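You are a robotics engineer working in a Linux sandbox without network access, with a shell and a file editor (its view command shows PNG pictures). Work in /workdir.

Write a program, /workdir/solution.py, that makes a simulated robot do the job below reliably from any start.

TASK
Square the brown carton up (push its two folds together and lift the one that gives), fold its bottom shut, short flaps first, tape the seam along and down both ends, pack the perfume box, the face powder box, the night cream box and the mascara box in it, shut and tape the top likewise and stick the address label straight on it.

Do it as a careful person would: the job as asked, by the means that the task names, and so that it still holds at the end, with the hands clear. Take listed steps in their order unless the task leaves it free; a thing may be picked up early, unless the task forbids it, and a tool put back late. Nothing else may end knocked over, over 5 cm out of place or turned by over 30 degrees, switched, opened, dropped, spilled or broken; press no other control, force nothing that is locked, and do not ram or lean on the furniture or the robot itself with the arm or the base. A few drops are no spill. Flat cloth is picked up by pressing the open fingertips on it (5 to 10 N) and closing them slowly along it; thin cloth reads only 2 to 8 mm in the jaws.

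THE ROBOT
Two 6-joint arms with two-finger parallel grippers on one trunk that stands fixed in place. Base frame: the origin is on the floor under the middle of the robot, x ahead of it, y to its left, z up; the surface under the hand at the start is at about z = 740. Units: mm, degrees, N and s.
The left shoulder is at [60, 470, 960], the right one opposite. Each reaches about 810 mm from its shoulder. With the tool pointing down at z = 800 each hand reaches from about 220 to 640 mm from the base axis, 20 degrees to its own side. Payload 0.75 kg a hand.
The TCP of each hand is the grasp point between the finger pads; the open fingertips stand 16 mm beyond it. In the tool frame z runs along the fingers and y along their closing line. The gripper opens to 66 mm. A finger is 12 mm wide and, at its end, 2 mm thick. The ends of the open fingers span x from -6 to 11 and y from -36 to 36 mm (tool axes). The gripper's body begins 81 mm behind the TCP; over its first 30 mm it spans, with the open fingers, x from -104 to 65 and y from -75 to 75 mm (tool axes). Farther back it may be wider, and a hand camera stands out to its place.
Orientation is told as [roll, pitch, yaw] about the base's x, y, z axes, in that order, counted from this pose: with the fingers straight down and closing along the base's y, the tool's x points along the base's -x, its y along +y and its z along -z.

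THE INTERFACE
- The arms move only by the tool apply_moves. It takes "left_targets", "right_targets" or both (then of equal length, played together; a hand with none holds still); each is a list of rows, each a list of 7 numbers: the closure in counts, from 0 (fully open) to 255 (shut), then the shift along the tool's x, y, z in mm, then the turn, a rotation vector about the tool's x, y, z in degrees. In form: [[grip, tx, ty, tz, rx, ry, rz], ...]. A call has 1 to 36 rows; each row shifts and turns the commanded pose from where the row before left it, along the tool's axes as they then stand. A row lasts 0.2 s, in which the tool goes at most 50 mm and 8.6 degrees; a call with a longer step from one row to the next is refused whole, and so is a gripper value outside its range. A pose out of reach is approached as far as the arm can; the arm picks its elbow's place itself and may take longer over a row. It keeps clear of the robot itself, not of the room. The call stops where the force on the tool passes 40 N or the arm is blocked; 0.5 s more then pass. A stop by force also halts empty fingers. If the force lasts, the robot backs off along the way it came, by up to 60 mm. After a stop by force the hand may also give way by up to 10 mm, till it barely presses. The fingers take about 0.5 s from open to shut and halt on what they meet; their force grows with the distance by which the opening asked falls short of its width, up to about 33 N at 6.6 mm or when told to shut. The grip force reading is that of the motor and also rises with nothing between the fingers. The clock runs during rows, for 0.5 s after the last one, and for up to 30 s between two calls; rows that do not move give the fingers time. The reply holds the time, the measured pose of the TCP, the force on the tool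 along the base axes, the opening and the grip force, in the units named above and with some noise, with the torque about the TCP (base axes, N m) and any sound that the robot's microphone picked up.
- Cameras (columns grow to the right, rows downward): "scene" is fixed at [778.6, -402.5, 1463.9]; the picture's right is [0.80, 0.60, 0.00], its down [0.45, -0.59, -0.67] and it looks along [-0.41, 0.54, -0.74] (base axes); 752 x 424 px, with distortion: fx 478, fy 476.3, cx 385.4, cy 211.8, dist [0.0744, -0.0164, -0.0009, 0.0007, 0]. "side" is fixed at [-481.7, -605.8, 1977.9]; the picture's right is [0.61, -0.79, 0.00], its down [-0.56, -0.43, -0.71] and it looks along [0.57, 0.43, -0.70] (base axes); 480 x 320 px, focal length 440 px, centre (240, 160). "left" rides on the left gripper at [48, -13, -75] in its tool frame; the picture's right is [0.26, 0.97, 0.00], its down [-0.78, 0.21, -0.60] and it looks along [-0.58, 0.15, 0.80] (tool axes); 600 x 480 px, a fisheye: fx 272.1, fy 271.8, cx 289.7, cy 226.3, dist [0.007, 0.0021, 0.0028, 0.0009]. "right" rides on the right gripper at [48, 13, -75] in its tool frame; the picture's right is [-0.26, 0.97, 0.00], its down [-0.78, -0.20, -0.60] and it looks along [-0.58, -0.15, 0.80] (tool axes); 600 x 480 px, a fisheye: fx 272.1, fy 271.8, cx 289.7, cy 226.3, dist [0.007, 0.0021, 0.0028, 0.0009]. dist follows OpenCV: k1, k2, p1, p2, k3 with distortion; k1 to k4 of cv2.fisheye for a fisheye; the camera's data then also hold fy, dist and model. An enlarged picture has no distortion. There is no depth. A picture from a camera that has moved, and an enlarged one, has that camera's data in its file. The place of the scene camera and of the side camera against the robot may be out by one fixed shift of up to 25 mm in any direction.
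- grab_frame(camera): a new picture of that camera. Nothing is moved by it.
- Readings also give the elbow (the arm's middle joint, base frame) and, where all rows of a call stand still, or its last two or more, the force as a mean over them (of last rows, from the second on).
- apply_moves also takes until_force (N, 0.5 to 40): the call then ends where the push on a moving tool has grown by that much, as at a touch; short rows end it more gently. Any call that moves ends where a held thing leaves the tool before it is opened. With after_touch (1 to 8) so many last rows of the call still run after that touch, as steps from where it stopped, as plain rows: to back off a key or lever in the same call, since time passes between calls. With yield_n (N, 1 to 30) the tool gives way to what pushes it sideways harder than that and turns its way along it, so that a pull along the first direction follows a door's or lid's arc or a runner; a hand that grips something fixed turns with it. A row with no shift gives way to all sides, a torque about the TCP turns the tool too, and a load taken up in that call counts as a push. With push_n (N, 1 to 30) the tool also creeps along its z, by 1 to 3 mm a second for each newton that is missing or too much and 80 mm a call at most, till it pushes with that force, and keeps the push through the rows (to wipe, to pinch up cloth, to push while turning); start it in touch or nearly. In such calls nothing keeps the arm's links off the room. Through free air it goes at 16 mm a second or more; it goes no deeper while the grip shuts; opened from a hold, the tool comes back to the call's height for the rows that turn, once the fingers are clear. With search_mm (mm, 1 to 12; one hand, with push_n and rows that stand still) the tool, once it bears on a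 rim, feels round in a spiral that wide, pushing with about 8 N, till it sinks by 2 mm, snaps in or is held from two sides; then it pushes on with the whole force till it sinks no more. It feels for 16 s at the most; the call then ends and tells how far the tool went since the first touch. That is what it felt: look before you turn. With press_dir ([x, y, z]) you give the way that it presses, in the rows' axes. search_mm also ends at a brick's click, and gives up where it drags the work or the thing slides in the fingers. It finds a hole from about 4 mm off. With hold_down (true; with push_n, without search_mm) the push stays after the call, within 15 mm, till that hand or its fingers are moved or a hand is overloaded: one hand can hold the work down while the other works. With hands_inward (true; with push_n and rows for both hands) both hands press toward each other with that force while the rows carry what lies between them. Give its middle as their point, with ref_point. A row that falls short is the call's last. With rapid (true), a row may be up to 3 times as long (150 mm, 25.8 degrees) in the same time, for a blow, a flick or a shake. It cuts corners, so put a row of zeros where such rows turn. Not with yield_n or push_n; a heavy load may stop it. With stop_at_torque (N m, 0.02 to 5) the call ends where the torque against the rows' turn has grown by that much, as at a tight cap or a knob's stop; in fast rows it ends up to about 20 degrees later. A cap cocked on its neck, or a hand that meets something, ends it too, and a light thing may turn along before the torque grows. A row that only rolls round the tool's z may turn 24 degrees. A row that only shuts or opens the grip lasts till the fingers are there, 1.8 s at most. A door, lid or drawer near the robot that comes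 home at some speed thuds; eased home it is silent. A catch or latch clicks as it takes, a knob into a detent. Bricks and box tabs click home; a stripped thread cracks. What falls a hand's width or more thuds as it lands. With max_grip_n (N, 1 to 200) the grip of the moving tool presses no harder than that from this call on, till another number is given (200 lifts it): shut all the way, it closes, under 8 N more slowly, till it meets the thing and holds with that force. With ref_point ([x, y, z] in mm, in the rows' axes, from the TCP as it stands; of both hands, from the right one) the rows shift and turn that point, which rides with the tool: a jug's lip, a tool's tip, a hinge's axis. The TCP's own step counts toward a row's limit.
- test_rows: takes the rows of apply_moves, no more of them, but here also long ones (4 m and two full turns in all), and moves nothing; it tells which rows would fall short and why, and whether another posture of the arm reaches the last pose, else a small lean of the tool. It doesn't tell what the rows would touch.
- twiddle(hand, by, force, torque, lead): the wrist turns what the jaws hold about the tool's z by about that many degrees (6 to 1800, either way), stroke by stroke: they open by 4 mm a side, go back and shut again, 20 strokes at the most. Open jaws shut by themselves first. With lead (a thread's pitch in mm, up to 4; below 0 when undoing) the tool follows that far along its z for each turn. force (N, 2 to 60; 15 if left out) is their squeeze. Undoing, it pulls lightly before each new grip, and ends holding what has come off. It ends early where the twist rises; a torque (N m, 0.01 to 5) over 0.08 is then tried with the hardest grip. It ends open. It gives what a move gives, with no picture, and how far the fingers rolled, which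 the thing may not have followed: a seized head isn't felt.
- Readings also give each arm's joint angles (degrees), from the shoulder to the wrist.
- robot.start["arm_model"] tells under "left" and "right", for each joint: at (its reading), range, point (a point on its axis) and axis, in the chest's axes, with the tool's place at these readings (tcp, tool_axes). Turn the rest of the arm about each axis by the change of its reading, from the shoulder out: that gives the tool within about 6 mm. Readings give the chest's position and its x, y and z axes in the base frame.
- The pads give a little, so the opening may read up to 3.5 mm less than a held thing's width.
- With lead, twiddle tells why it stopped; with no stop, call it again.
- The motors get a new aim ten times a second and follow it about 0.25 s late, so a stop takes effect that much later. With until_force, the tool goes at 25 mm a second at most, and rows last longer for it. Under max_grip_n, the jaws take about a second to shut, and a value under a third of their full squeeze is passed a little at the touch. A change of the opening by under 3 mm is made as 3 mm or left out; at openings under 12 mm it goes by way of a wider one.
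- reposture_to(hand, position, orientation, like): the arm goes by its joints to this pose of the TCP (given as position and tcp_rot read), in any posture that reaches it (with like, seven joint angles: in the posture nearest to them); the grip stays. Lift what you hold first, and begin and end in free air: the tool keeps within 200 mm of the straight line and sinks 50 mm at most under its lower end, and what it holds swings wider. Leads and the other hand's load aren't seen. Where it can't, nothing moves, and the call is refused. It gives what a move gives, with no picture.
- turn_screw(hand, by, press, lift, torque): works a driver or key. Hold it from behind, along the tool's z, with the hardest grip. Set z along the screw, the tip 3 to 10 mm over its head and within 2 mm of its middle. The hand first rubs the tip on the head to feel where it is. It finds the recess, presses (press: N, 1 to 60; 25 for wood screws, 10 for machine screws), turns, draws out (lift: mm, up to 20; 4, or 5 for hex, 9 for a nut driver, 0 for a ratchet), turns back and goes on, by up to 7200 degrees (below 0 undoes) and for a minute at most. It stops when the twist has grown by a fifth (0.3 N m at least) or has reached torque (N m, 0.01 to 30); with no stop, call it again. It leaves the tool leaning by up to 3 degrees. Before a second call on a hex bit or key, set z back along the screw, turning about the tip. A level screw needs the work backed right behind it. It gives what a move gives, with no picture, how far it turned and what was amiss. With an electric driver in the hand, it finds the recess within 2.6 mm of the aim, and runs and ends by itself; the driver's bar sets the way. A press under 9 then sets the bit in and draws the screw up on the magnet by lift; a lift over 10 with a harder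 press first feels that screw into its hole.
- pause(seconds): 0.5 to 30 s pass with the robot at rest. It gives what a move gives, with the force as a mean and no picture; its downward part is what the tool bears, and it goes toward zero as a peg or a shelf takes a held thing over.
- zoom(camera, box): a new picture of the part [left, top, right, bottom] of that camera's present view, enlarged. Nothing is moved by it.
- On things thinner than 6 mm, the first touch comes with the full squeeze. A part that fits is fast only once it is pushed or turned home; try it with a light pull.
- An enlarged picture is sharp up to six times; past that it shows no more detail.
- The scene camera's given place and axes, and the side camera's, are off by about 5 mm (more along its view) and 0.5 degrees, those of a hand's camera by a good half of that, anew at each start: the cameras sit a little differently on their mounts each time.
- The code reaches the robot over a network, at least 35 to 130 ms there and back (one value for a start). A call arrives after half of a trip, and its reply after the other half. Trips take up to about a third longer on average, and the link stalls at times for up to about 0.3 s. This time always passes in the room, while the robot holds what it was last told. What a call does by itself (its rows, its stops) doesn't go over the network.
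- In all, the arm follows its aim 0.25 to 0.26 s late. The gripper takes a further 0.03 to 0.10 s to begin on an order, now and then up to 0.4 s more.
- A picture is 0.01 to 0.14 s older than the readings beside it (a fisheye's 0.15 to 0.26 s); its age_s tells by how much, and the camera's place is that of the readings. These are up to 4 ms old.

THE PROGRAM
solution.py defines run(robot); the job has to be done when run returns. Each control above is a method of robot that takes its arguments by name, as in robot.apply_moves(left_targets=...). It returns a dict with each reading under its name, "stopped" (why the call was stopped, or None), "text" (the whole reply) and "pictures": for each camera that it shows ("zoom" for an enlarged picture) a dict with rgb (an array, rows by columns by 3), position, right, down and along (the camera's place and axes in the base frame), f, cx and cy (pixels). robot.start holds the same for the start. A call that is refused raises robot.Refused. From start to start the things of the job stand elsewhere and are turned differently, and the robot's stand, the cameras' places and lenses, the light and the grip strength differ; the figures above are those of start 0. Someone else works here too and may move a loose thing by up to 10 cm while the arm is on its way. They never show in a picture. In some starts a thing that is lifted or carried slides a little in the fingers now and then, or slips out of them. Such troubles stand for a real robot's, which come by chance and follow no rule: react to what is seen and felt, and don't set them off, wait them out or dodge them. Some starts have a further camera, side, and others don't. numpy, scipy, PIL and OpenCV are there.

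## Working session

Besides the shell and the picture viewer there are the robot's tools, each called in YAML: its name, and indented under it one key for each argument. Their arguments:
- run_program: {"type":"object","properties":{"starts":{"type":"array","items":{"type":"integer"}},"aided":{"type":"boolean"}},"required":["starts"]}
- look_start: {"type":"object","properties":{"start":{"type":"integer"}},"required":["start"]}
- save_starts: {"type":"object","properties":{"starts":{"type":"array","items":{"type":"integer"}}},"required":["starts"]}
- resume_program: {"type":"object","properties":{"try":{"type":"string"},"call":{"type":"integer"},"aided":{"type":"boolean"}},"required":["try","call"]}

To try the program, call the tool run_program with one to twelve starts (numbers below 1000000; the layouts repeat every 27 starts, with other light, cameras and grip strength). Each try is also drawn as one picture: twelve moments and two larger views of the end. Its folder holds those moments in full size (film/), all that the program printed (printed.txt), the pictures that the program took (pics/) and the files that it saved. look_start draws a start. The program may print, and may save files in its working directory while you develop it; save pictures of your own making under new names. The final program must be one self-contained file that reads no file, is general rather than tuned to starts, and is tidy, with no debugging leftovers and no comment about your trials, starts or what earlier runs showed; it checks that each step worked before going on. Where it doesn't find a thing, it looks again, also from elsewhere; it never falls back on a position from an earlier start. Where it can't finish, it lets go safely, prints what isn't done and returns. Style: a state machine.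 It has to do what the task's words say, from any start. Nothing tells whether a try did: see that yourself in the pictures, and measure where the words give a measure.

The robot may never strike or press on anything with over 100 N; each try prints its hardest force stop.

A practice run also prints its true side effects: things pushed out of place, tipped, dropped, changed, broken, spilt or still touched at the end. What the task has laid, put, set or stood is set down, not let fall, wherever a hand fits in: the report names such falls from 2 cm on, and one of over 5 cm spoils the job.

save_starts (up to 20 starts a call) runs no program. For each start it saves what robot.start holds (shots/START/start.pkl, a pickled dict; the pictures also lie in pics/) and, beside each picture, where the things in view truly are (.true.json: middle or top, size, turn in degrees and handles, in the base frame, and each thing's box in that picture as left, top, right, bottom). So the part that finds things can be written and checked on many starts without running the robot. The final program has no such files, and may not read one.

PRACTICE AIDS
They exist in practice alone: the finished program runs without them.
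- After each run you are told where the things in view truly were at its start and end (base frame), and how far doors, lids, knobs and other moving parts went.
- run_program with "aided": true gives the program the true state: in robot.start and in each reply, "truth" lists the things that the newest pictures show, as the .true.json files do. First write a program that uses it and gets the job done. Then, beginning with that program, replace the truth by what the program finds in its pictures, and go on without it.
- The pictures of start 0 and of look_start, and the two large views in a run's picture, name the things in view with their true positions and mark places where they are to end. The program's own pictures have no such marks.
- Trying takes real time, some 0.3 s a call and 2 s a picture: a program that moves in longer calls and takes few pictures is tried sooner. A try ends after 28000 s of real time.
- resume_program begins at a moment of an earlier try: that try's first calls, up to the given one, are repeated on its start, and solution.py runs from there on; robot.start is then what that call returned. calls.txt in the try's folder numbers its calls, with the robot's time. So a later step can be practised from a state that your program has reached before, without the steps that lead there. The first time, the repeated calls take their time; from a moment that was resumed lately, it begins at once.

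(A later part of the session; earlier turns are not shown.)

```bash
cd /workdir; cat dev/p_5ways.py dev/p_5yplan.py
```

```text
# ---------------------------------------------------------------- the hands' ways

TIP, CORNER = vec(4, 0, 16), vec(-1, 0, 16)      # of the fingertips, in the tool's frame
OPEN, SHUT = 0, 255
RIGHT, FAR, LEFT, NEAR = range(4)
ON_FLAPS, ON_BOTTOM = 116.0, 47.4      # height of the carton's middle as it stands on the one or the other
LID = LONG_HINGE + CARD      # from the middle up to the face of the shut flaps


def leaning(azimuth, lean):
    """The direction downward that leans so far toward an azimuth."""
    return rot(azimuth * EZ) @ vec(sind(lean), 0, -cosd(lean))


def touch(point, z, x=-EZ, tip=TIP):
    """The tool with its fingertip at a point and its fingers along z."""
    return Pose(point, tool_axes(z, x)) @ Pose(-vec(tip))


def stepped(keys, n):
    """Rows of numbers that go from key to key, in n steps each."""
    return [vec(a) + (vec(b) - vec(a)) * (i + 1) / n for a, b in zip(keys, keys[1:]) for i in range(n)]


def box_grip(name, lean, turn=0.0, shift=0.0):
    """The tool's pose on a box, in the frame of its foot; the fingers lean toward its x."""
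    hand = Pose((shift, 0, BOXES[name][1][2] / 2 + 4), rot(-lean * EY) @ TOOL_DOWN) @ Pose((-4, 0, -10))
    return Pose(R=rot(turn * EZ)) @ hand


def box_turns(name):
    """The turns after which a box looks the same."""
    length, width, _ = BOXES[name][1]
    return range(0, 360, 90 if length == width else 180)


def bearing(arm, point):
    """The direction from the arm's shoulder to a point."""
    return np.degrees(np.arctan2(point[1] - arm.points[1][1], point[0] - arm.points[1][0]))


def from_above(pose, height=60.0):
    return [pose.shifted(height * EZ), pose]


def head_on(pose, *backs):
    return [pose.back(d) for d in backs] + [pose]


def dragging(arm, start, end, offset, lean):
    """A fingertip on the flat carton, this far off its middle at half way, as that goes from one place to another."""
    middle = lying((start + end) / 2, TABLE + 10)
    spot = middle.p + offset
    n = int(max(np.linalg.norm((end - start)[:2]) / 12, abs(end[2] - start[2]) / 6)) + 1
    return [touch(lying(x, TABLE + 10) @ (middle.inv() @ spot), leaning(bearing(arm, spot), lean))
            for x in [start] + stepped([start, end], n)]


FOLD_JAWS = 12.0      # with one finger on the table, the other then meets the right fold at its hinge
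FOLD_TIPS = vec(CORNER, (4, FOLD_JAWS / 2 + 2, 16))
SQUARING = [(2, 16, 0, 23, 35), (8, 16, 0, 23, 35), (16, 14, 0, 23, 35), (30, 10, 0, 27, 35), (45, 6, 0, 38, 36),
            (60, 4, 1, 40, 39), (75, 3, 3, 40, 42), (90, 2, 5, 42, 44), (104, 2, 7, 45, 46)]
"""Shear, push along and down, lean of the left and of the right hand."""
OVERBENDING = [(104, 2, 7, 0), (120, 1, 7, 0), (137, 0, 6, 0), (137, 0, 6, 0), (118, 0, 2, 0), (100, 0, 0, 10), (90, 0, 0, 40)]
"""Shear, push along and down, and how far the finger is off the carton."""


def squaring(key, rests=(4.3, 9.2), folds=(170, -170)):
    """Both hands at the flat carton, as the right one lifts its fold; they began at these heights and places."""
    shear, _, _, lean_left, lean_right = key
    lifted = (rot(-shear * EX) - rot(-2 * EX)) @ vec(0, -WIDTH, 0)
    return (touch((0, folds[0], rests[0] + 10 * (sind(lean_left) - sind(23))), leaning(-90, lean_left), -EZ, FOLD_TIPS[0]),
            touch((0, folds[1], rests[1]) + lifted, leaning(90, lean_right), -EX, FOLD_TIPS[1]))


def overbending(key, fold=170):
    """The left hand on the upper wall of the lying carton, whose left fold is at this place."""
    shear, _, _, off = key
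    return touch((0, fold - 150 - WIDTH * cosd(shear), 8 + WIDTH * sind(shear) + off), leaning(-90, 32), tip=vec(10, 0, 16))


def round_the_top(fold=170):
    """The left hand from its fold to above the upper wall."""
    below = [touch((0, fold + y, z), leaning(-90, 45), tip=CORNER) for y, z in ((12, 16), (52, 100), (60, 170))]
    return below + [overbending((104, 0, 0, 25), fold)]


def flap_frame(which, angle):
    """An upper flap in the carton's frame: x along its hinge, y inward, z from the hinge to the free edge."""
    turn = rot(90 * which * EZ)
    return Pose(turn @ vec(0, -(WIDTH, LENGTH)[which % 2] / 2, (LONG_HINGE, SHORT_HINGE)[which % 2]), turn @ rot(-angle * EX))


def flap_grip(which, angle, along=-70.0, lean=50.0, reach=50.0):
    """The tool's pose with a long flap between its fingers."""
    return flap_frame(which, angle) @ Pose((along, -1.7, reach), tool_axes(leaning(0, lean), -EZ))


CREASED, SPRUNG = 33.0, 14.0      # a short flap is first bent this far, and springs back to here


def creasing(which, angle, shear=90.0):
    """The left hand on a short flap, leaning from its own side."""
    side = 1 if which == NEAR else -1
    return flap_grip(which, angle, 10 * side, 13 * side, 56).turned((shear - 90) * EZ, flap_frame(which, 0).p)


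def on_flap(which, angle, along, reach, off):
    """A point off an upper flap's outer face."""
    return flap_frame(which, angle) @ vec(along, -CARD - off, reach)


def into_flap(which, angle, newtons):
    return newtons * flap_frame(which, angle).R[:, 1]


BENDING = [(3, 9), (20, 8), (45, 6), (70, 5)]      # a long flap's angle and the push it takes
FOLDING = [(CREASED, 5), (50, 4.5), (68, 3.5), (90, 2.5), (104, 2.5), (92, 1.5)]      # a short flap's angle and the push it takes


def held_wall(shear):
    """From the middle of the sheared carton to where it would be if it were square, its right wall staying put."""
    return Pose(WIDTH / 2 * (EY - vec(cosd(shear), sind(shear), 0)))


def lifting_grip(angle=0.0):
    """The right hand on the flap by which it stands the carton up."""
    return flap_grip(RIGHT, angle, -35, 45, 56)


def on_far_flap(angle, off=0.0, back=0.0):
    """The left hand, open along the seam, with its far finger on the far flap; it may be moved back along the seam."""
    point = on_flap(FAR, angle, 15, 52, off)
    return touch(point - (back + 33 + 2 * sind(min(angle, 90))) * EX, leaning(-90, 8), -EY)


def on_near_flap(angle, off=0.0):
    point = on_flap(NEAR, angle, -15, np.interp(angle, (50, 90), (52, 43)), off + 3.5)
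    return touch(point, leaning(0, 50))


def on_left_flap(angle, off=0.0):
    point = on_flap(LEFT, angle, 20, 52, off + 2)
    return touch(point, leaning(-115, 38))


def straddling(angle=90.0):
    """The right hand, open, as it pushes the right flap down and lands with a finger on each long flap."""
    point = on_flap(RIGHT, angle, 50, 52, 0)
    return touch(point + 18 * EY, leaning(58, 48))


def beside_seam():
    """The right hand, open, on the right flap and out of the gun's way."""
    return touch((10, -59, LID), leaning(84, 58))


def tongs(arm, off=0.0):
    """A hand, open, with both fingertips on a long wall of the carton that stands on its flaps."""
    return touch((-30, arm.side * (WIDTH / 2 + CARD + off), 20), -arm.side * EY, (-0.55, 0, -1))


GUN_GRIP = Pose((47, 0, -11), TOOL_DOWN)      # in the gun's frame
ROLLER, ROLLER_RADIUS, ROLL_RIM = vec(234.2, -32.8, 0), 12.5, vec(120, 80.5, -26)
GUN_LOAD = 0.33, GUN_GRIP.inv() @ vec(132, 12, 0)
ENDS = LENGTH / 2 + CARD + ROLLER_RADIUS      # the roller's middle as it runs on an end wall
TOP = LID + ROLLER_RADIUS      # and on the shut flaps


def gun_at(s, z, tilt):
    """The gun in the carton's frame, its roller on the seam's line and its handle raised by the tilt.

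    At the near end it is swung a little, which keeps the forearm's roll off its stop."""
    axes = np.stack([-vec(cosd(tilt), 0, sind(tilt)), vec(-sind(tilt), 0, cosd(tilt)), EY], 1)
    return Pose((s, 0, z), rot(np.interp(s, (-ENDS - 14, -ENDS, -55), (-5, -2, 0)) * EZ) @ axes) @ Pose(-ROLLER)


def gun_rising(gun, slide):
    """The gun as it is rolled up over the rim of its tape, which keeps its weight off the fingers."""
    return [(gun @ Pose().turned(-55 * t * EX, ROLL_RIM)).shifted(-slide * t * EY) for t in np.linspace(0, 1, 14)]


def gun_aloft(gun):
    """The gun upright and nose down, above the place where it lay."""
    hand = lying(place_of(gun)) @ gun_at(0, 0, 50) @ GUN_GRIP
    return Pose((*np.minimum((gun @ GUN_GRIP.p)[:2], (420, 400)), TABLE + 280), hand.R) @ GUN_GRIP.inv()


LEG = 45.0      # of tape down each end
UP_THE_END = [(-ENDS, LID - LEG, 80, 8, 0), (-ENDS, LID - 28, 80, 8, 2.5), (-ENDS, LID - 11, 80, 7, 3)]
ONTO_THE_LID = [(-ENDS, LID + 2, 80, 2, 3), (-ENDS + 2, LID + 20, 80, 0, 3), (-98, LID + 18, 80, 1, 1), (-94, TOP, 80, 2, -4),
                (-82, TOP, 80, 2, -6)]
ALONG_THE_SEAM = [(s, TOP, tilt, 2, -6) for s, tilt in ((-55, 78), (-20, 70), (15, 58), (50, 45), (78, 32), (97, 24))]
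OVER_THE_EDGE = [(99, TOP, 22, 2, 0), (ENDS + 4, TOP, 20, 1, 0), (ENDS + 3, LID - 6, 20, 0, -1.5), (ENDS, LID - 8, 20, -7.5, -1.5)]
CUTTING = [(ENDS, LID - LEG, 20, -2, 0), (ENDS + 2, LID - LEG + 3, 45, -2, 0), (ENDS + 8, LID - LEG + 6, 62, -2, 0),
           (ENDS + 40, LID - LEG + 14, 62, 0, 0)]
"""The roller's place along the seam and its height, the gun's tilt, and the roller's push along the seam and upward."""
TAPING = [(-ENDS - 14, LID + 40, 80), (-ENDS - 14, LID - LEG, 80)] + [
    key[:3] for key in UP_THE_END + ONTO_THE_LID + ALONG_THE_SEAM + OVER_THE_EDGE + CUTTING]


def tipping(share):
    """The carton's middle, from where it stood on its flaps to where it lies on its far end."""
    return Pose((0, 0, np.interp(share, (0, 0.25, 0.75, 1), (ON_FLAPS, 160, 160, LENGTH / 2 + CARD))),
                rot(np.interp(share, (0.15, 0.85), (0, 90)) * EY))


def righting(share):
    """The middle of the carton, now with its open end up, from where it lay on one end to where it stands."""
    return Pose((0, 0, np.interp(share, (0, 0.2, 0.6, 0.8, 1), (LENGTH / 2 + CARD, 130, 125, 75, ON_BOTTOM + 2))),
                rot(np.interp(share, (0.15, 0.85), (-90, 0)) * EY))


def righting_grip(angle=0.0, lean=45.0):
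    """The left hand on the flap by which it sets the carton on its bottom."""
    return flap_grip(LEFT, angle, -55, lean, 54) @ Pose(R=rot(180 * EZ))


def spreading(angle, off=0.0):
    """The right hand, shut, inside the right flap."""
    point = on_flap(RIGHT, angle, 0, 52, -CARD - 3 - off)
    return touch(point, leaning(15, 42))


SPREAD, WIDE = -75.0, -37.0      # the long flaps are bent out this far, and spring back to here
FLOOR = 2 * CARD - ON_BOTTOM
PACKING = {"perfume box": (-34, FLOOR, 0, 14), "face powder box": (45, FLOOR + 5, 14, 0),
           "night cream box": (45, FLOOR + 24, 14, 0), "mascara box": (-34, FLOOR + 34, 0, 14)}
"""Each box's foot along the seam and its height; the hand's lean and its shift along the box."""


LABEL_PLACE = Pose((0, -FLAP / 2, LID), rot(180 * EZ))      # in the carton's frame


def label_grip(lean, azimuth=0.0, roll=1, height=0.0):
    """The right hand with the label's free edge between its fingertips, in the label's frame."""
    return touch((9, 0, height), leaning(180 + azimuth, 90 - lean), roll * rot(azimuth * EZ) @ EY)


def on_label(x, height=0.0):
    """The left hand with both fingertips on the label, in its frame."""
    return touch((x, 0, height), leaning(0, 15), EZ)


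# ---------------------------------------------------------------- sharing out the table

def station_work(left, right):
    """Each hand's poses at the station, in its frame, and the balls of the carton and the gun as they move there."""
    poses, things = {left: [], right: []}, []
    for middle, wide in ((Pose(ON_FLAPS * EZ), 0), (Pose(ON_BOTTOM * EZ), WIDE)):
        guns = [middle @ gun_at(*key) for key in TAPING[::2] + TAPING[-4:]]
        poses[left] += [gun @ GUN_GRIP for gun in guns]
        poses[left] += [middle @ p for p in (creasing(FAR, 0), on_far_flap(SPRUNG, 25), on_far_flap(108), on_left_flap(wide, 25), on_left_flap(90))]
        poses[right] += [middle @ p for p in (on_near_flap(0, 25), on_near_flap(108), straddling(), beside_seam(),
                                              flap_grip(RIGHT, wide, lean=60), flap_grip(RIGHT, 65, lean=60))]
        things += carton_blocks(middle, up=(2 * wide, 0, 2 * wide, 0), down=(90 * bool(wide),) * 4)
        things += [block for gun in guns for block in gun_blocks(gun)]
    poses[left] += [tipping(0) @ tongs(left, 15), righting(1) @ righting_grip(SPREAD)]
    poses[right] += [tipping(0) @ tongs(right, 15), tipping(0) @ lifting_grip(), righting(1) @ spreading(0), righting(1) @ spreading(SPREAD)]
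    return poses, balls_of(things)


def turning_work(left, right):
    """The same for turning the carton over."""
    shares = np.linspace(0.5, 1, 5)
    poses = {arm: [tipping(share) @ tongs(arm, 15) for share in shares] for arm in (left, right)}
    poses[left].append(righting(0) @ righting_grip())
    return poses, balls_of([block for share in shares for block in carton_blocks(tipping(share), up=(90,) * 4)])


def squaring_work(left, right):
    """The same for squaring the carton and taking it up, in the frame of the flat carton."""
    poses = dict(zip((left, right), map(list, zip(*[squaring(key, folds=(178, -178)) for key in SQUARING]))))
    poses[left] += round_the_top()
    poses[right].append(lying_middle(Pose(), 90) @ lifting_grip())
    return poses, balls_of(flat_carton(Pose()) + flat_carton(Pose(), 135))


class Work:
    """What a piece of work sweeps, to be tried at several places."""

    def __init__(self, poses, balls):
        self.poses = poses
        self.balls = thinned(np.vstack([balls] + [swept(p, 30) for p in poses.values()]))

    def at(self, place):
        return placed(lying(place), self.balls)

    def slack(self, place):
        frame = lying(place)
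        return min(arm.slack(frame @ pose) for arm, poses in self.poses.items() for pose in poses)


class Plan:
    """Where the carton is squared, where it is packed, how it gets there and where the boxes wait."""

    def __init__(self, rig, room, edge, flat, gun):
        self.rig, self.room, self.edge = rig, room, edge
        packing, opening_up, turning = (Work(*work(*rig.arms)) for work in (station_work, squaring_work, turning_work))
        self.station = self.best(product(range(375, 490, 10), range(30, 200, 15), range(14, 33, 2)), (395, 90, 24),
                                 lambda x: self.station_margins(x, packing))
        self.square = self.best(product(range(450, 550, 10), range(-15, 125, 15), range(-20, 21, 5)), (490, 40, 0),
                                lambda x: self.square_margins(x, opening_up))
        self.turning = self.best(product(range(400, 520, 10), range(0, 150, 15), range(0, 31, 6)), self.station,
                                 lambda x: self.turning_margins(x, turning))
        self.busy = np.vstack([packing.at(self.station), opening_up.at(self.square), turning.at(self.turning),
                               self.gun_sweep(gun, self.slide(gun)), self.drag_sweep(self.drag_stops(flat))])
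        self.busy = self.busy[self.busy[:, 2] - self.busy[:, 3] < TABLE + 70]

    @staticmethod
    def best(places, liked, margins):
        """The place whose least margin is greatest, and that lies near the one liked."""
        def cost(x):
            return 0.04 * np.linalg.norm((vec(x) - liked) * (1, 1, 3))

        best, worth = None, -np.inf
        for place in sorted(places, key=cost):
            least = 15.0
            for margin in margins(vec(place)):
                least = min(least, margin)
                if least - cost(place) <= worth:
                    break
            else:
                best, worth = vec(place), least - cost(place)
        print("   best", best, vec(list(margins(best))).round(), Room.worst)  # DEV
        return best

    def station_margins(self, place, packing):
        left = self.rig.left
        near, far = (lying(place, TABLE + z) @ gun_at(*key[:3]) @ GUN_GRIP for z, key in ((ON_BOTTOM, UP_THE_END[0]), (ON_FLAPS, CUTTING[0])))
        yield place[0] - self.edge - 55
        yield 540 - np.hypot(*left.wrist(far)[:2]) - 0.2 * (105 - place[1])      # farther out the shoulder does not lift the gun
        yield max([3 * (172 - q[3] % 360 + min(left.offset[3], 0)) for q in left.postures(near) if q[4] > 0] + [-99])
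        yield packing.slack(place) - 5
        yield self.room.free(packing.at(place))

    def square_margins(self, place, work):
        yield place[0] - self.edge - 95
        yield work.slack(place) - 20
        yield self.room.free(work.at(place))
        hand = lying_middle(lying(place), 85) @ held_wall(85) @ lifting_grip()
        yield 15 if self.rig.right.entries(dense([hand.shifted((-45, 0, 50)), hand.shifted(-45 * EX), hand, hand.shifted(130 * EZ)])) else -30

    def turning_margins(self, place, work):
        yield place[0] - self.edge - 110
        yield work.slack(place) - 10
        yield self.room.free(work.at(place))

    def slide(self, gun):
        """How far the gun has to be drawn away from the wall as it is raised."""
        return next((s for s in (0, 40, 80) if gap(self.room.blocks["wall"], self.gun_sweep(gun, s)) > 25), 120)

    @staticmethod
    def gun_sweep(gun, slide):
        poses = gun_rising(gun, slide)
        poses = poses[::3] + sample(poses[-1], [gun_aloft(gun)], 40, 15)
        return np.vstack([swept([p @ GUN_GRIP for p in poses], 66)] + [balls_of(gun_blocks(p)) for p in poses])

    @staticmethod
    def drag_sweep(stops):
        rim = shell(-116, 116, -172, 172, 10, 10, 15)
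        rim = rim[(np.abs(rim[:, :2]) > (115, 171)).any(1)]
        return np.vstack([placed(lying(x), rim) for x in stepped(stops, 8)])

    def drag_stops(self, flat):
        """The places by way of which the flat carton gets to where it is squared."""
        goal = vec(*self.square[:2], flat[2] + wrap(self.square[2] - flat[2]))

        def by_way_of(p):
            return [flat, vec(*p, flat[2]), vec(*p, goal[2]), goal]

        ways = [[flat, goal]] + [by_way_of(p) for p in product(np.arange(self.edge + 70, 560, 20), range(-80, 171, 25))]
        return max(ways, key=lambda way: min(self.room.free(self.drag_sweep(way), ("table", "carton", *BOXES)), 12)
                   - 0.02 * np.linalg.norm(np.diff(way, axis=0)[:, :2], axis=1).sum() - 0.3 * len(way))

    def waiting_room(self, name, place, lean=0):
        """By how much a box at this place keeps out of the work, and leaves the left hand room to set and take it."""
        left, foot, block = self.rig.left, lying(place), box_block(name, place)
        yield corners([block])[:, 0].min() - self.edge - 5
        yield left.slack(foot @ box_grip(name, 0)) - 25
        yield gap(block, self.busy)
        yield self.room.free(balls_of([block]), ("table", "carton", name)) - 8
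        hands = [foot @ box_grip(name, max(lean, 15), turn) for turn in ([0] if lean else box_turns(name))]
        yield max(min(self.room.free(swept([hand], 66), ("table", "carton", name)),
                      max([q[4] - 10 for q in left.postures(hand) if abs(q[5]) < 160] + [-99])) for hand in hands)

    def waiting_place(self, name, lean):
        places = [(x, y, bearing(self.rig.left, (x, y)) + turn)
                  for x, y, turn in product(range(250, 660, 15), range(120, 640, 15), (0, -40, 40, -80, 80))]
        return self.best(places, (330, 450, 0), lambda x: self.waiting_room(name, x, max(lean, 1)))
```

```bash
cd /workdir; cat dev/p_1cam.py dev/p_2room.py dev/p_3see.py
```

```text
# ---------------------------------------------------------------- cameras

class View:
    """A picture with its lens and the place it was taken from."""

    def __init__(self, picture):
        self.rgb = picture["rgb"]
        u, _, vt = np.linalg.svd(vec([picture[k] for k in ("right", "down", "along")]).T)
        self.pose = Pose(picture["position"], u @ vt)
        self.f = vec(picture["f"], picture.get("fy", picture["f"]))
        self.centre = vec(picture["cx"], picture["cy"])
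        self.fisheye = picture.get("model") == "fisheye"
        self.dist = vec(list(picture.get("dist", ())) + [0] * 5)[:5]

    def bend(self, t):
        k, s = self.dist, t * t
        return 1 + s * (k[0] + s * (k[1] + s * (k[2] + s * k[3])))

    def warp(self, a, b):
        k1, k2, p1, p2, k3 = self.dist
        s = np.minimum(a * a + b * b, 2.0)
        return 1 + s * (k1 + s * (k2 + s * k3)), 2 * p1 * a * b + p2 * (s + 2 * a * a), p1 * (s + 2 * b * b) + 2 * p2 * a * b

    def project(self, points, pose=None):
        x, y, z = np.moveaxis((pose or self.pose).inv() @ points, -1, 0)
        if self.fisheye:
            r = np.hypot(x, y) + 1e-9
            t = np.arctan2(r, z)
            scale = t * self.bend(t) / r
            a, b = x * scale, y * scale
        else:
            a, b = x / np.maximum(z, 1e-3), y / np.maximum(z, 1e-3)
            gain, da, db = self.warp(a, b)
            a, b = a * gain + da, b * gain + db
        return np.stack([a, b], -1) * self.f + self.centre

    def rays(self, pixels):
        a0, b0 = np.moveaxis((vec(pixels) - self.centre) / self.f, -1, 0)
        if self.fisheye:
            t = r = np.hypot(a0, b0) + 1e-9
            for _ in range(5):
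                t = r / self.bend(t)
            d = np.stack([a0 * np.sin(t) / r, b0 * np.sin(t) / r, np.cos(t)], -1)
        else:
            a, b = a0, b0
            for _ in range(6):
                gain, da, db = self.warp(a, b)
                a, b = (a0 - da) / gain, (b0 - db) / gain
            d = np.stack([a, b, np.ones_like(a)], -1)
        return (d / np.linalg.norm(d, axis=-1, keepdims=True)) @ self.pose.R.T

    def on_level(self, pixels, z):
        d = self.rays(pixels)
        return self.pose.p + d * ((z - self.pose.p[2]) / d[..., 2:])

    def pick(self, image, pixels):
        """The image's values at these pixels."""
        p = np.asarray(pixels, np.float32)
        grid = p.reshape(-1, p.shape[-2] if p.ndim > 1 else 1, 2)
        return cv2.remap(image, grid, None, cv2.INTER_LINEAR).reshape(p.shape[:-1] + image.shape[2:])


# ---------------------------------------------------------------- keeping clear

def shell(x0, x1, y0, y1, z0, z1, pitch=22.0):
    """Points all over the faces of a block, as balls of no size."""
    axes = [np.linspace(a, b, int(np.ceil((b - a) / pitch)) + 1) for a, b in ((x0, x1), (y0, y1), (z0, z1))]
    grid = np.stack(np.meshgrid(*axes, indexing="ij"), -1).reshape(-1, 3)
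    grid = grid[((grid == grid.min(0)) | (grid == grid.max(0))).any(1)]
    return np.c_[grid, np.zeros(len(grid))]


PALM = np.vstack([shell(-24, 28, -75, 75, -111, -77), shell(20, 68, -28, 28, -98, -72),
                  shell(-104, -44, -22, 22, -152, -105), shell(-44, -20, -22, 22, -105, -85),
                  [[0, 0, -135, 32], [0, 0, -165, 32], [0, 0, -200, 38]]])


def fingers(width):
    """Balls along the edges of both fingers at this opening."""
    balls = []
    for t in np.linspace(0, 1, 5):
        for x in (-1 - 24 * t, 10 + 20 * t):
            for y in (width / 2, width / 2 + 2 + 26 * t):
                balls += [[x, y, 16 - 76 * t, 0], [x, -y, 16 - 76 * t, 0]]
    return vec(balls)


class Block:
    """A box in the room: its middle pose and its size."""

    def __init__(self, pose, size):
        self.pose, self.size = pose, vec(size)

    def distance(self, points):
        d = np.abs((points - self.pose.p) @ self.pose.R) - self.size / 2
        return np.linalg.norm(np.maximum(d, 0), axis=-1) + np.minimum(d.max(-1), 0)


class Group:
    """Blocks taken as one thing."""

    def __init__(self, blocks):
        self.blocks = blocks

    def distance(self, points):
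        return np.min([block.distance(points) for block in self.blocks], 0)


def placed(pose, balls):
    return np.c_[pose @ balls[:, :3], balls[:, 3]]


def balls_of(blocks):
    return np.vstack([placed(b.pose, shell(*np.outer(b.size, (-0.5, 0.5)).ravel())) for b in blocks])


def swept(poses, width=0.0):
    """Balls of the hand at all these poses."""
    hand = np.vstack([PALM, fingers(width)])
    return np.vstack([placed(pose, hand) for pose in poses])


def thinned(balls, pitch=12.0):
    return balls[np.unique(np.round(balls / pitch), axis=0, return_index=True)[1]]


def gap(thing, balls):
    return (thing.distance(balls[:, :3]) - balls[:, 3]).min()


class Room:
    """What the arms have to keep clear of, and ways round it."""

    def __init__(self, rig):
        self.rig = rig
        self.blocks = {"table": Block(Pose((700, 0, TABLE - 50)), (1000, 3000, 100)),
                       "deck": Block(Pose((-122, 0, 738)), (600, 3000, 200))}
        self.carried = {arm: np.zeros((0, 4)) for arm in rig.arms}
        self.random = np.random.default_rng(0)

    def body(self, arm, q, width=None):
        """The arm, its hand and what it carries, as balls (x, y, z, radius)."""
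        pose, joints, _ = arm.chain(q)
        width = (66 if arm.grip < 200 else arm.width) if width is None else width
        hand = np.vstack([PALM, fingers(width), self.carried[arm]])
        t = np.linspace(0, 1, 8)[:, None]
        links = np.vstack([joints[1] + (joints[2] - joints[1]) * t[4:], joints[2] + (joints[4] - joints[2]) * t])
        return np.vstack([placed(pose, hand), np.c_[links, np.full(len(links), 36.0)]])

    def gaps(self, arm, q, width=None, other=None, but=()):
        """The distance from the arm at these joint angles to each thing, and to the balls of the other arm."""
        balls = self.body(arm, q, width)
        gaps = {name: gap(block, balls) for name, block in self.blocks.items() if name not in but}
        if other is not None:
            gaps["other arm"] = (cdist(balls[:, :3], other[:, :3]) - balls[:, 3:] - other[:, 3]).min() - 8
        return gaps

    def free(self, balls, but=("table",)):
        """The least distance from these balls to a thing."""
        Room.worst = min((gap(block, balls), name) for name, block in self.blocks.items() if name not in but)[1]  # DEV
        return min(gap(block, balls) for name, block in self.blocks.items() if name not in but)

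    def partner(self, arm):
        other = self.rig.right if arm is self.rig.left else self.rig.left
        return self.body(other, other.q_goal)

    def clearance(self, arm, qs, width=None, other=None, but=()):
        return min(min(self.gaps(arm, q, width, other, but).values()) for q in qs)

    def route(self, arm, goal, width=None, margin=30.0):
        """Joint angles to pass on a free way to the goal."""
        other, start = self.partner(arm), arm.q_goal
        ends = [self.gaps(arm, q, width, other) for q in (start, goal)]

        def free(q):
            away = [np.abs(q - end).max() for end in (start, goal)]
            gaps = self.gaps(arm, q, width, other)
            wide_berth = min(gaps.values()) - 40 if len(self.carried[arm]) else gaps["other arm"]
            if abs(q[4]) < STRETCHED + 2 and wide_berth < 110 and away[0] > 15:      # a change of posture would be refused
                return False
            return all(d >= min(margin, *(e[name] - 4 + 0.4 * a for e, a in zip(ends, away))) for name, d in gaps.items())

        def joined(a, b):
            n = int(np.abs((b - a) * (1, 1, 1, 0.5, 0.5, 0.3)).sum() / 2.5) + 2
            return all(free(a + t * (b - a)) for t in self.random.permutation(np.linspace(0, 1, n)))

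        if joined(start, goal):
            return [goal]
        trees = [[start]], [[goal]]
        for attempt in range(600):
            spread = vec(20, 25, 25, 30, 30, 30) * min(1.5, 0.3 + attempt / 60)
            q = start + self.random.random() * (goal - start) + spread * self.random.normal(size=6)
            q = np.clip(q, arm.limits[:, 0] + 8, arm.limits[:, 1] - 8)
            tcp = arm.fk(q).p
            if not (150 < tcp[0] < 680 and tcp[2] < 1300 and abs(q[0]) < 85 and free(q)):
                continue
            links = []
            for tree in trees:
                near = sorted(tree, key=lambda way: np.abs(way[-1] - q).sum())[:3]
                links.append(next((way for way in near if joined(way[-1], q)), None))
            if links[0] and links[1]:
                return links[0][1:] + [q] + links[1][::-1]
            for tree, way in zip(trees, links):
                if way:
                    tree.append(way + [q])
        raise Trouble("no free way for the %s arm" % arm.name)

    def travel(self, arm, q, grip=None):
        """Take the arm to these joint angles without touching anything."""
        for tries_left in (2, 1, 0):
            try:
                for stop in self.route(arm, q, None if grip is None else 66):
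                    self.rig.swing(arm, stop, grip)
                return
            except Stopped as why:
                print("travel", arm.name, why, arm.q, stop)  # DEV
                if not tries_left or (len(self.carried[arm]) and arm.width < 0.8):
                    raise

    def choose(self, arm, paths, width=None, but=(), enough=15.0):
        """Of several paths, the first that is clear enough, or the clearest: (its number, joint angles, clearance)."""
        best = None
        for rank, ways in enumerate(paths):
            if not all(arm.slack(pose) > 8 for pose in ways):
                continue
            for qs in arm.entries(dense(ways)):
                room = self.clearance(arm, qs, width, None, but)
                score = min(room, enough) - 0.3 * rank - 0.004 * np.abs(qs[0] - arm.q_goal).sum() - 2 * (qs[0, 4] < 0)
                if best is None or score > best[0]:
                    best = score, rank, qs, room
            if best and best[3] > enough - 0.3 * rank:
                break
        if best is None:
            raise Trouble("the %s arm does not reach %s" % (arm.name, paths[0][-1].p.round()))
        return best[1:]

    def enter(self, arm, paths, grip, but=("carton", "table")):
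        """Go to the beginning of the best of these paths; returns its number."""
        rank, qs, room = self.choose(arm, paths, None if grip is None else 66 * (1 - grip / 255), but)
        print("   enter", arm.name, rank, qs[0].round(), qs[-1].round(), round(room))  # DEV
        if room < -4:
            raise Trouble("no room for the %s hand" % arm.name)
        self.travel(arm, qs[0], grip)
        return rank


# ---------------------------------------------------------------- seeing

ANY = (-9, 9)
COLOURS = {    # ranges of warmth, greenness and brightness, as logarithms against the table's
    "table": ((-0.1, 0.1), (-0.05, 0.05), (-0.9, 0.35)),
    "card": ((0.55, 1.6), (-0.1, 0.2), (-1.6, 9)),
    "purple": ((-0.15, 0.33), (-9, -0.25), (-2, 9)),
    "pink": ((0.25, 0.75), (-0.55, -0.08), (-0.8, 9)),
    "blue": ((-9, -0.25), (-0.25, 0.02), (-2, 9)),
    "grey": ((0.11, 0.5), (-0.1, 0.06), ANY),
    "dark": ((-0.4, 0.6), (-0.2, 0.2), (-9, -0.6)),
    "white": ((0.13, 0.45), (-0.08, 0.05), (0.1, 9)),
    "red": ((0.75, 9), (-9, -0.22), (-2, 9)),
    "orange": ((1.02, 9), (-0.2, 0.4), (-1.6, 9))}
CORNERS = vec([(x, y, z) for x in (-0.5, 0.5) for y in (-0.5, 0.5) for z in (-0.5, 0.5)])
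EDGES = np.array([(i, i | bit) for i in range(8) for bit in (1, 2, 4) if not i & bit])


def corners(blocks):
    return np.vstack([b.pose @ (CORNERS * b.size) for b in blocks])


def hits(blocks, eye, points):
    """Which of the rays from the eye through these points meet a block."""
    met = np.zeros(len(points), bool)
    for b in blocks:
        start, way = (eye - b.pose.p) @ b.pose.R, (points - eye) @ b.pose.R + 1e-9
        t = (b.size / 2 * vec(-1, 1)[:, None, None] - start) / way
        met |= np.maximum(t.min(0).max(1), 0) < t.max(0).min(1)
    return met


class Sight(View):
    """A hand camera's picture, sorted by colour; its place follows the arm's calibration."""

    def __init__(self, picture, arm):
        super().__init__(picture)
        self.arm, self.q, self.mount = arm, arm.q, arm.reading.inv() @ self.pose
        self.rgb = cv2.GaussianBlur(self.rgb.astype(np.float32), (0, 0), 0.7)
        tone = np.log(self.rgb + 4) @ np.float32([[1, -0.5, 1 / 3], [0, 1, 1 / 3], [-1, -0.5, 1 / 3]])
        bluish = cv2.inRange(tone, (-0.5, -0.04, 4.3), (-0.13, 0.09, 5.6)) > 0
        if bluish.mean() > 0.02:
            arm.table_tone = np.median(tone[bluish], 0)
        self.tone = tone - arm.table_tone.astype(np.float32)
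        self.masks = {}
        self.hidden = np.zeros(self.rgb.shape[:2], np.uint8)
        for finger in (fingers(arm.width)[side::2, :3] for side in (0, 1)):
            outline = cv2.convexHull(np.int32(self.project(finger, self.mount)))
            cv2.polylines(cv2.fillConvexPoly(self.hidden, outline, 1), [outline], True, 1, 12)
        self.place()

    def place(self):
        mount = self.mount.turned(self.arm.skew[3:], self.mount.p).shifted(self.arm.skew[:3])
        self.pose = self.arm.fk(self.q + self.arm.offset) @ mount

    def mask(self, colour):
        """1 where the picture has this colour; "not table" is all but the table."""
        if colour.startswith("not "):
            return 1 - self.mask(colour[4:])
        if colour not in self.masks:
            self.masks[colour] = np.float32(cv2.inRange(self.tone, *zip(*COLOURS[colour])) > 0)
        return self.masks[colour]

    def shows(self, colour, points):
        return self.pick(self.mask(colour), self.project(points))

    def rim(self, blocks, pitch):
        """Points on the blocks' outline as seen from here: (corner, corner, share) and the outward directions."""
        c = corners(blocks)
        ends = (EDGES + 8 * np.arange(len(blocks))[:, None, None]).reshape(-1, 2)
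        counts = (np.linalg.norm(c[ends[:, 0]] - c[ends[:, 1]], axis=1) / pitch).astype(int)
        a, b = np.repeat(ends, counts, axis=0).T
        t = np.concatenate([(np.arange(n) + 0.5) / max(n, 1) for n in counts])[:, None]
        points = c[a] + t * (c[b] - c[a])
        side = np.cross(c[b] - c[a], points - self.pose.p)
        side /= np.linalg.norm(side, axis=1, keepdims=True) + 1e-9
        met = [hits(blocks, self.pose.p, points + d * side) for d in (-0.2, 0.2)]
        keep = met[0] != met[1]
        keep[keep] = ~hits(blocks, self.pose.p, points[keep] + (5 * np.where(met[0], 1, -1)[:, None] * side)[keep])
        return a[keep], b[keep], t[keep], (np.where(met[0], 1, -1)[:, None] * side)[keep]


class Match:
    """The edges that a picture shows near the outline of some blocks."""

    def __init__(self, sight, blocks, colour, reach, pitch=5.0, behind="table"):
        a, b, t, outward = sight.rim(blocks, pitch)
        c = corners(blocks)
        points = c[a] + t * (c[b] - c[a])
        self.sight, self.doubts = sight, 0
        self.a, self.b, self.t, self.pixels, self.normals = a[:0], b[:0], t[:0], np.zeros((0, 2)), np.zeros((0, 2))
        if not len(a):
            return
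        pixels = sight.project(points)
        per_mm = sight.project(points + outward) - pixels
        along = sight.project(points + 1e-3 * (c[b] - c[a])) - pixels
        normal = along[:, ::-1] * (1, -1) / (np.linalg.norm(along, axis=1, keepdims=True) + 1e-12)
        scale = np.sum(per_mm * normal, 1, keepdims=True)
        normal, scale = normal * np.sign(scale), np.abs(scale) + 1e-6
        steps = np.linspace(-1, 1, 41)
        line = pixels[:, None] + (np.maximum(reach * scale, 2.5) * steps)[..., None] * normal[:, None]

        def beside(image, px):
            return sight.pick(image, line + px * normal[:, None])

        inside, outside = beside(sight.mask(colour), -2.5), beside(sight.mask(behind), 3)
        step = np.linalg.norm(beside(sight.rgb, -1) - beside(sight.rgb, 1), axis=-1)
        strength = step * (inside > 0.5) * (outside > 0.5) * (1 - 0.5 * steps ** 2)
        best = strength.argmax(1)
        near = step ** 4 * (np.abs(line - line[np.arange(len(a)), best][:, None]).max(-1) < 1.6) + 1e-9
        size = sight.rgb.shape[1::-1]
        seen = np.all((line[:, [0, -1]] > 4) & (line[:, [0, -1]] < vec(size) - 4), axis=(1, 2))
        seen &= sight.pick(sight.hidden, pixels) == 0
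        found = seen & (strength.max(1) > 12)
        self.doubts = np.sum(seen & ~found & (beside(sight.mask(behind), -3)[:, 20] > 0.5))
        if not colour.startswith("not "):
            self.doubts += np.sum(seen & ~found & (beside(sight.mask(colour), 3)[:, 20] > 0.5))
        self.a, self.b, self.t = a[found], b[found], t[found]
        self.pixels = (np.sum(line * near[..., None], 1) / near.sum(1, keepdims=True))[found]
        self.normals = (normal / scale)[found]

    def misses(self, c):
        """How far, in mm, the outline of blocks with these corners lies outside the edges found."""
        return np.sum((self.sight.project(c[self.a] + self.t * (c[self.b] - c[self.a])) - self.pixels) * self.normals, 1)


def softened(misses, scale):
    """Residuals in which what lies far off counts little."""
    return np.sign(misses) * scale * np.sqrt(np.log1p((misses / scale) ** 2))


def fit(sights, shape, guess, spread, colour, reaches=(10, 6, 3), pitch=5.0, behind="table"):
    """Fit the numbers of shape(numbers), a list of blocks, to the pictures.

    Returns them, the share of the visible outline that agrees, and their standard errors."""
    x, guess, spread = vec(guess), vec(guess), vec(spread)
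    for reach in reaches:
        matches = [Match(s, shape(x), colour, reach, pitch, behind) for s in sights]

        def residuals(x):
            c = corners(shape(x))
            return np.concatenate([softened(m.misses(c), reach / 3) / 3 for m in matches] + [(x - guess) / spread])

        result = least_squares(residuals, x, x_scale=spread, diff_step=None, max_nfev=8, xtol=1e-4, ftol=1e-3)
        x = result.x
    misses = np.abs(np.concatenate([m.misses(corners(shape(x))) for m in matches]))
    share = np.sum(misses < 2.2) / (len(misses) + sum(m.doubts for m in matches) + 3)
    return x, share, np.sqrt(np.diag(np.linalg.inv(result.jac.T @ result.jac)))


def scan(score, origin, pitch, size, yaws=range(0, 180, 6), ring=10.0):
    """The best place (x, y, yaw) and its worth for a rectangle on a map that is high inside it and low round it."""
    n = int(np.hypot(*size) / 2 / pitch + ring / pitch) + 1
    grid = np.stack(np.meshgrid(*[np.arange(-n, n + 1) * pitch] * 2, indexing="ij"), -1)
    best = (-np.inf, None)
    for yaw in yaws:
        out = (np.abs(grid @ rot(yaw * EZ)[:2, :2]) - vec(size) / 2).max(-1)
        inner, band = out < 0, (out > 2) & (out < 2 + ring)
        worth = cv2.filter2D(score, -1, np.float32(inner / inner.sum() - 0.5 * band / band.sum()), borderType=cv2.BORDER_CONSTANT)
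        at = np.unravel_index(worth.argmax(), worth.shape)
        if worth[at] > best[0]:
            best = worth[at], vec(*(vec(origin[:2]) + pitch * vec(at)), yaw)
    return best[1], best[0]


def level(origin, extent, pitch, z):
    """A level grid of points."""
    x, y = np.meshgrid(*[o + np.arange(0, e, pitch) for o, e in zip(origin, extent)], indexing="ij")
    return np.stack([x, y, np.full_like(x, z)], -1)


def lying(x, z=TABLE):
    """The pose of (x, y, yaw) at this height."""
    return Pose((x[0], x[1], z), rot(x[2] * EZ))


def place_of(pose):
    """The (x, y, yaw) of a level pose."""
    return vec(*pose.p[:2], np.degrees(np.arctan2(pose.R[1, 0], pose.R[0, 0])))


def solid(sights, points, views=1):
    """1 at the points through which fewer than so many pictures show the table."""
    return np.float32(sum(s.shows("table", points) > 0.9 for s in sights) < views)


# ---------------------------------------------------------------- the carton

LENGTH, WIDTH, FLAP, CARD, SLIT = 200.0, 140.0, 70.0, 4.0, 6.0
LONG_HINGE, SHORT_HINGE = 46.0, 42.0      # from the middle of a wall to the hinges of its flaps


def carton_blocks(pose, shear=90.0, up=(0, 0, 0, 0), down=(0, 0, 0, 0)):
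    """The walls and flaps of the carton; its x runs along the long walls and its z along the tube.

    The flaps' angles go round it: right (-y), far (+x), left, near."""
    slant = vec(cosd(shear), sind(shear), 0) * WIDTH / 2
    hinges = [-EX * LENGTH / 2 - slant, EX * LENGTH / 2 - slant, EX * LENGTH / 2 + slant, -EX * LENGTH / 2 + slant]
    blocks = []
    for i, (a, b) in enumerate(zip(hinges, hinges[1:] + hinges[:1])):
        along, length, half = unit(b - a), (LENGTH, WIDTH)[i % 2], (LONG_HINGE, SHORT_HINGE)[i % 2]
        wall = pose @ Pose((a + b) / 2, np.stack([along, cross(EZ, along), EZ], 1))
        blocks.append(Block(wall @ Pose((0, -1.7, 0)), (length, CARD, 2 * half)))
        for end, angle in ((1, up[i]), (-1, down[i])):
            flap = wall @ Pose((0, 0, end * half), rot(-end * angle * EX))
            blocks.append(Block(flap @ Pose((0, -1.7, end * FLAP / 2)), (length - SLIT, CARD, FLAP)))
    return blocks


def lying_middle(pose, shear):
    """The middle of the carton that lies on a long wall, bottom flaps toward -x, upper long wall toward -y."""
    return pose @ Pose((0, WIDTH / 2 * (1 - cosd(shear)), 3.7 + WIDTH / 2 * sind(shear)), np.stack([EY, -EZ, -EX], 1))


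def flat_carton(pose, shear=2.0):
    return carton_blocks(lying_middle(pose, shear), shear)
```

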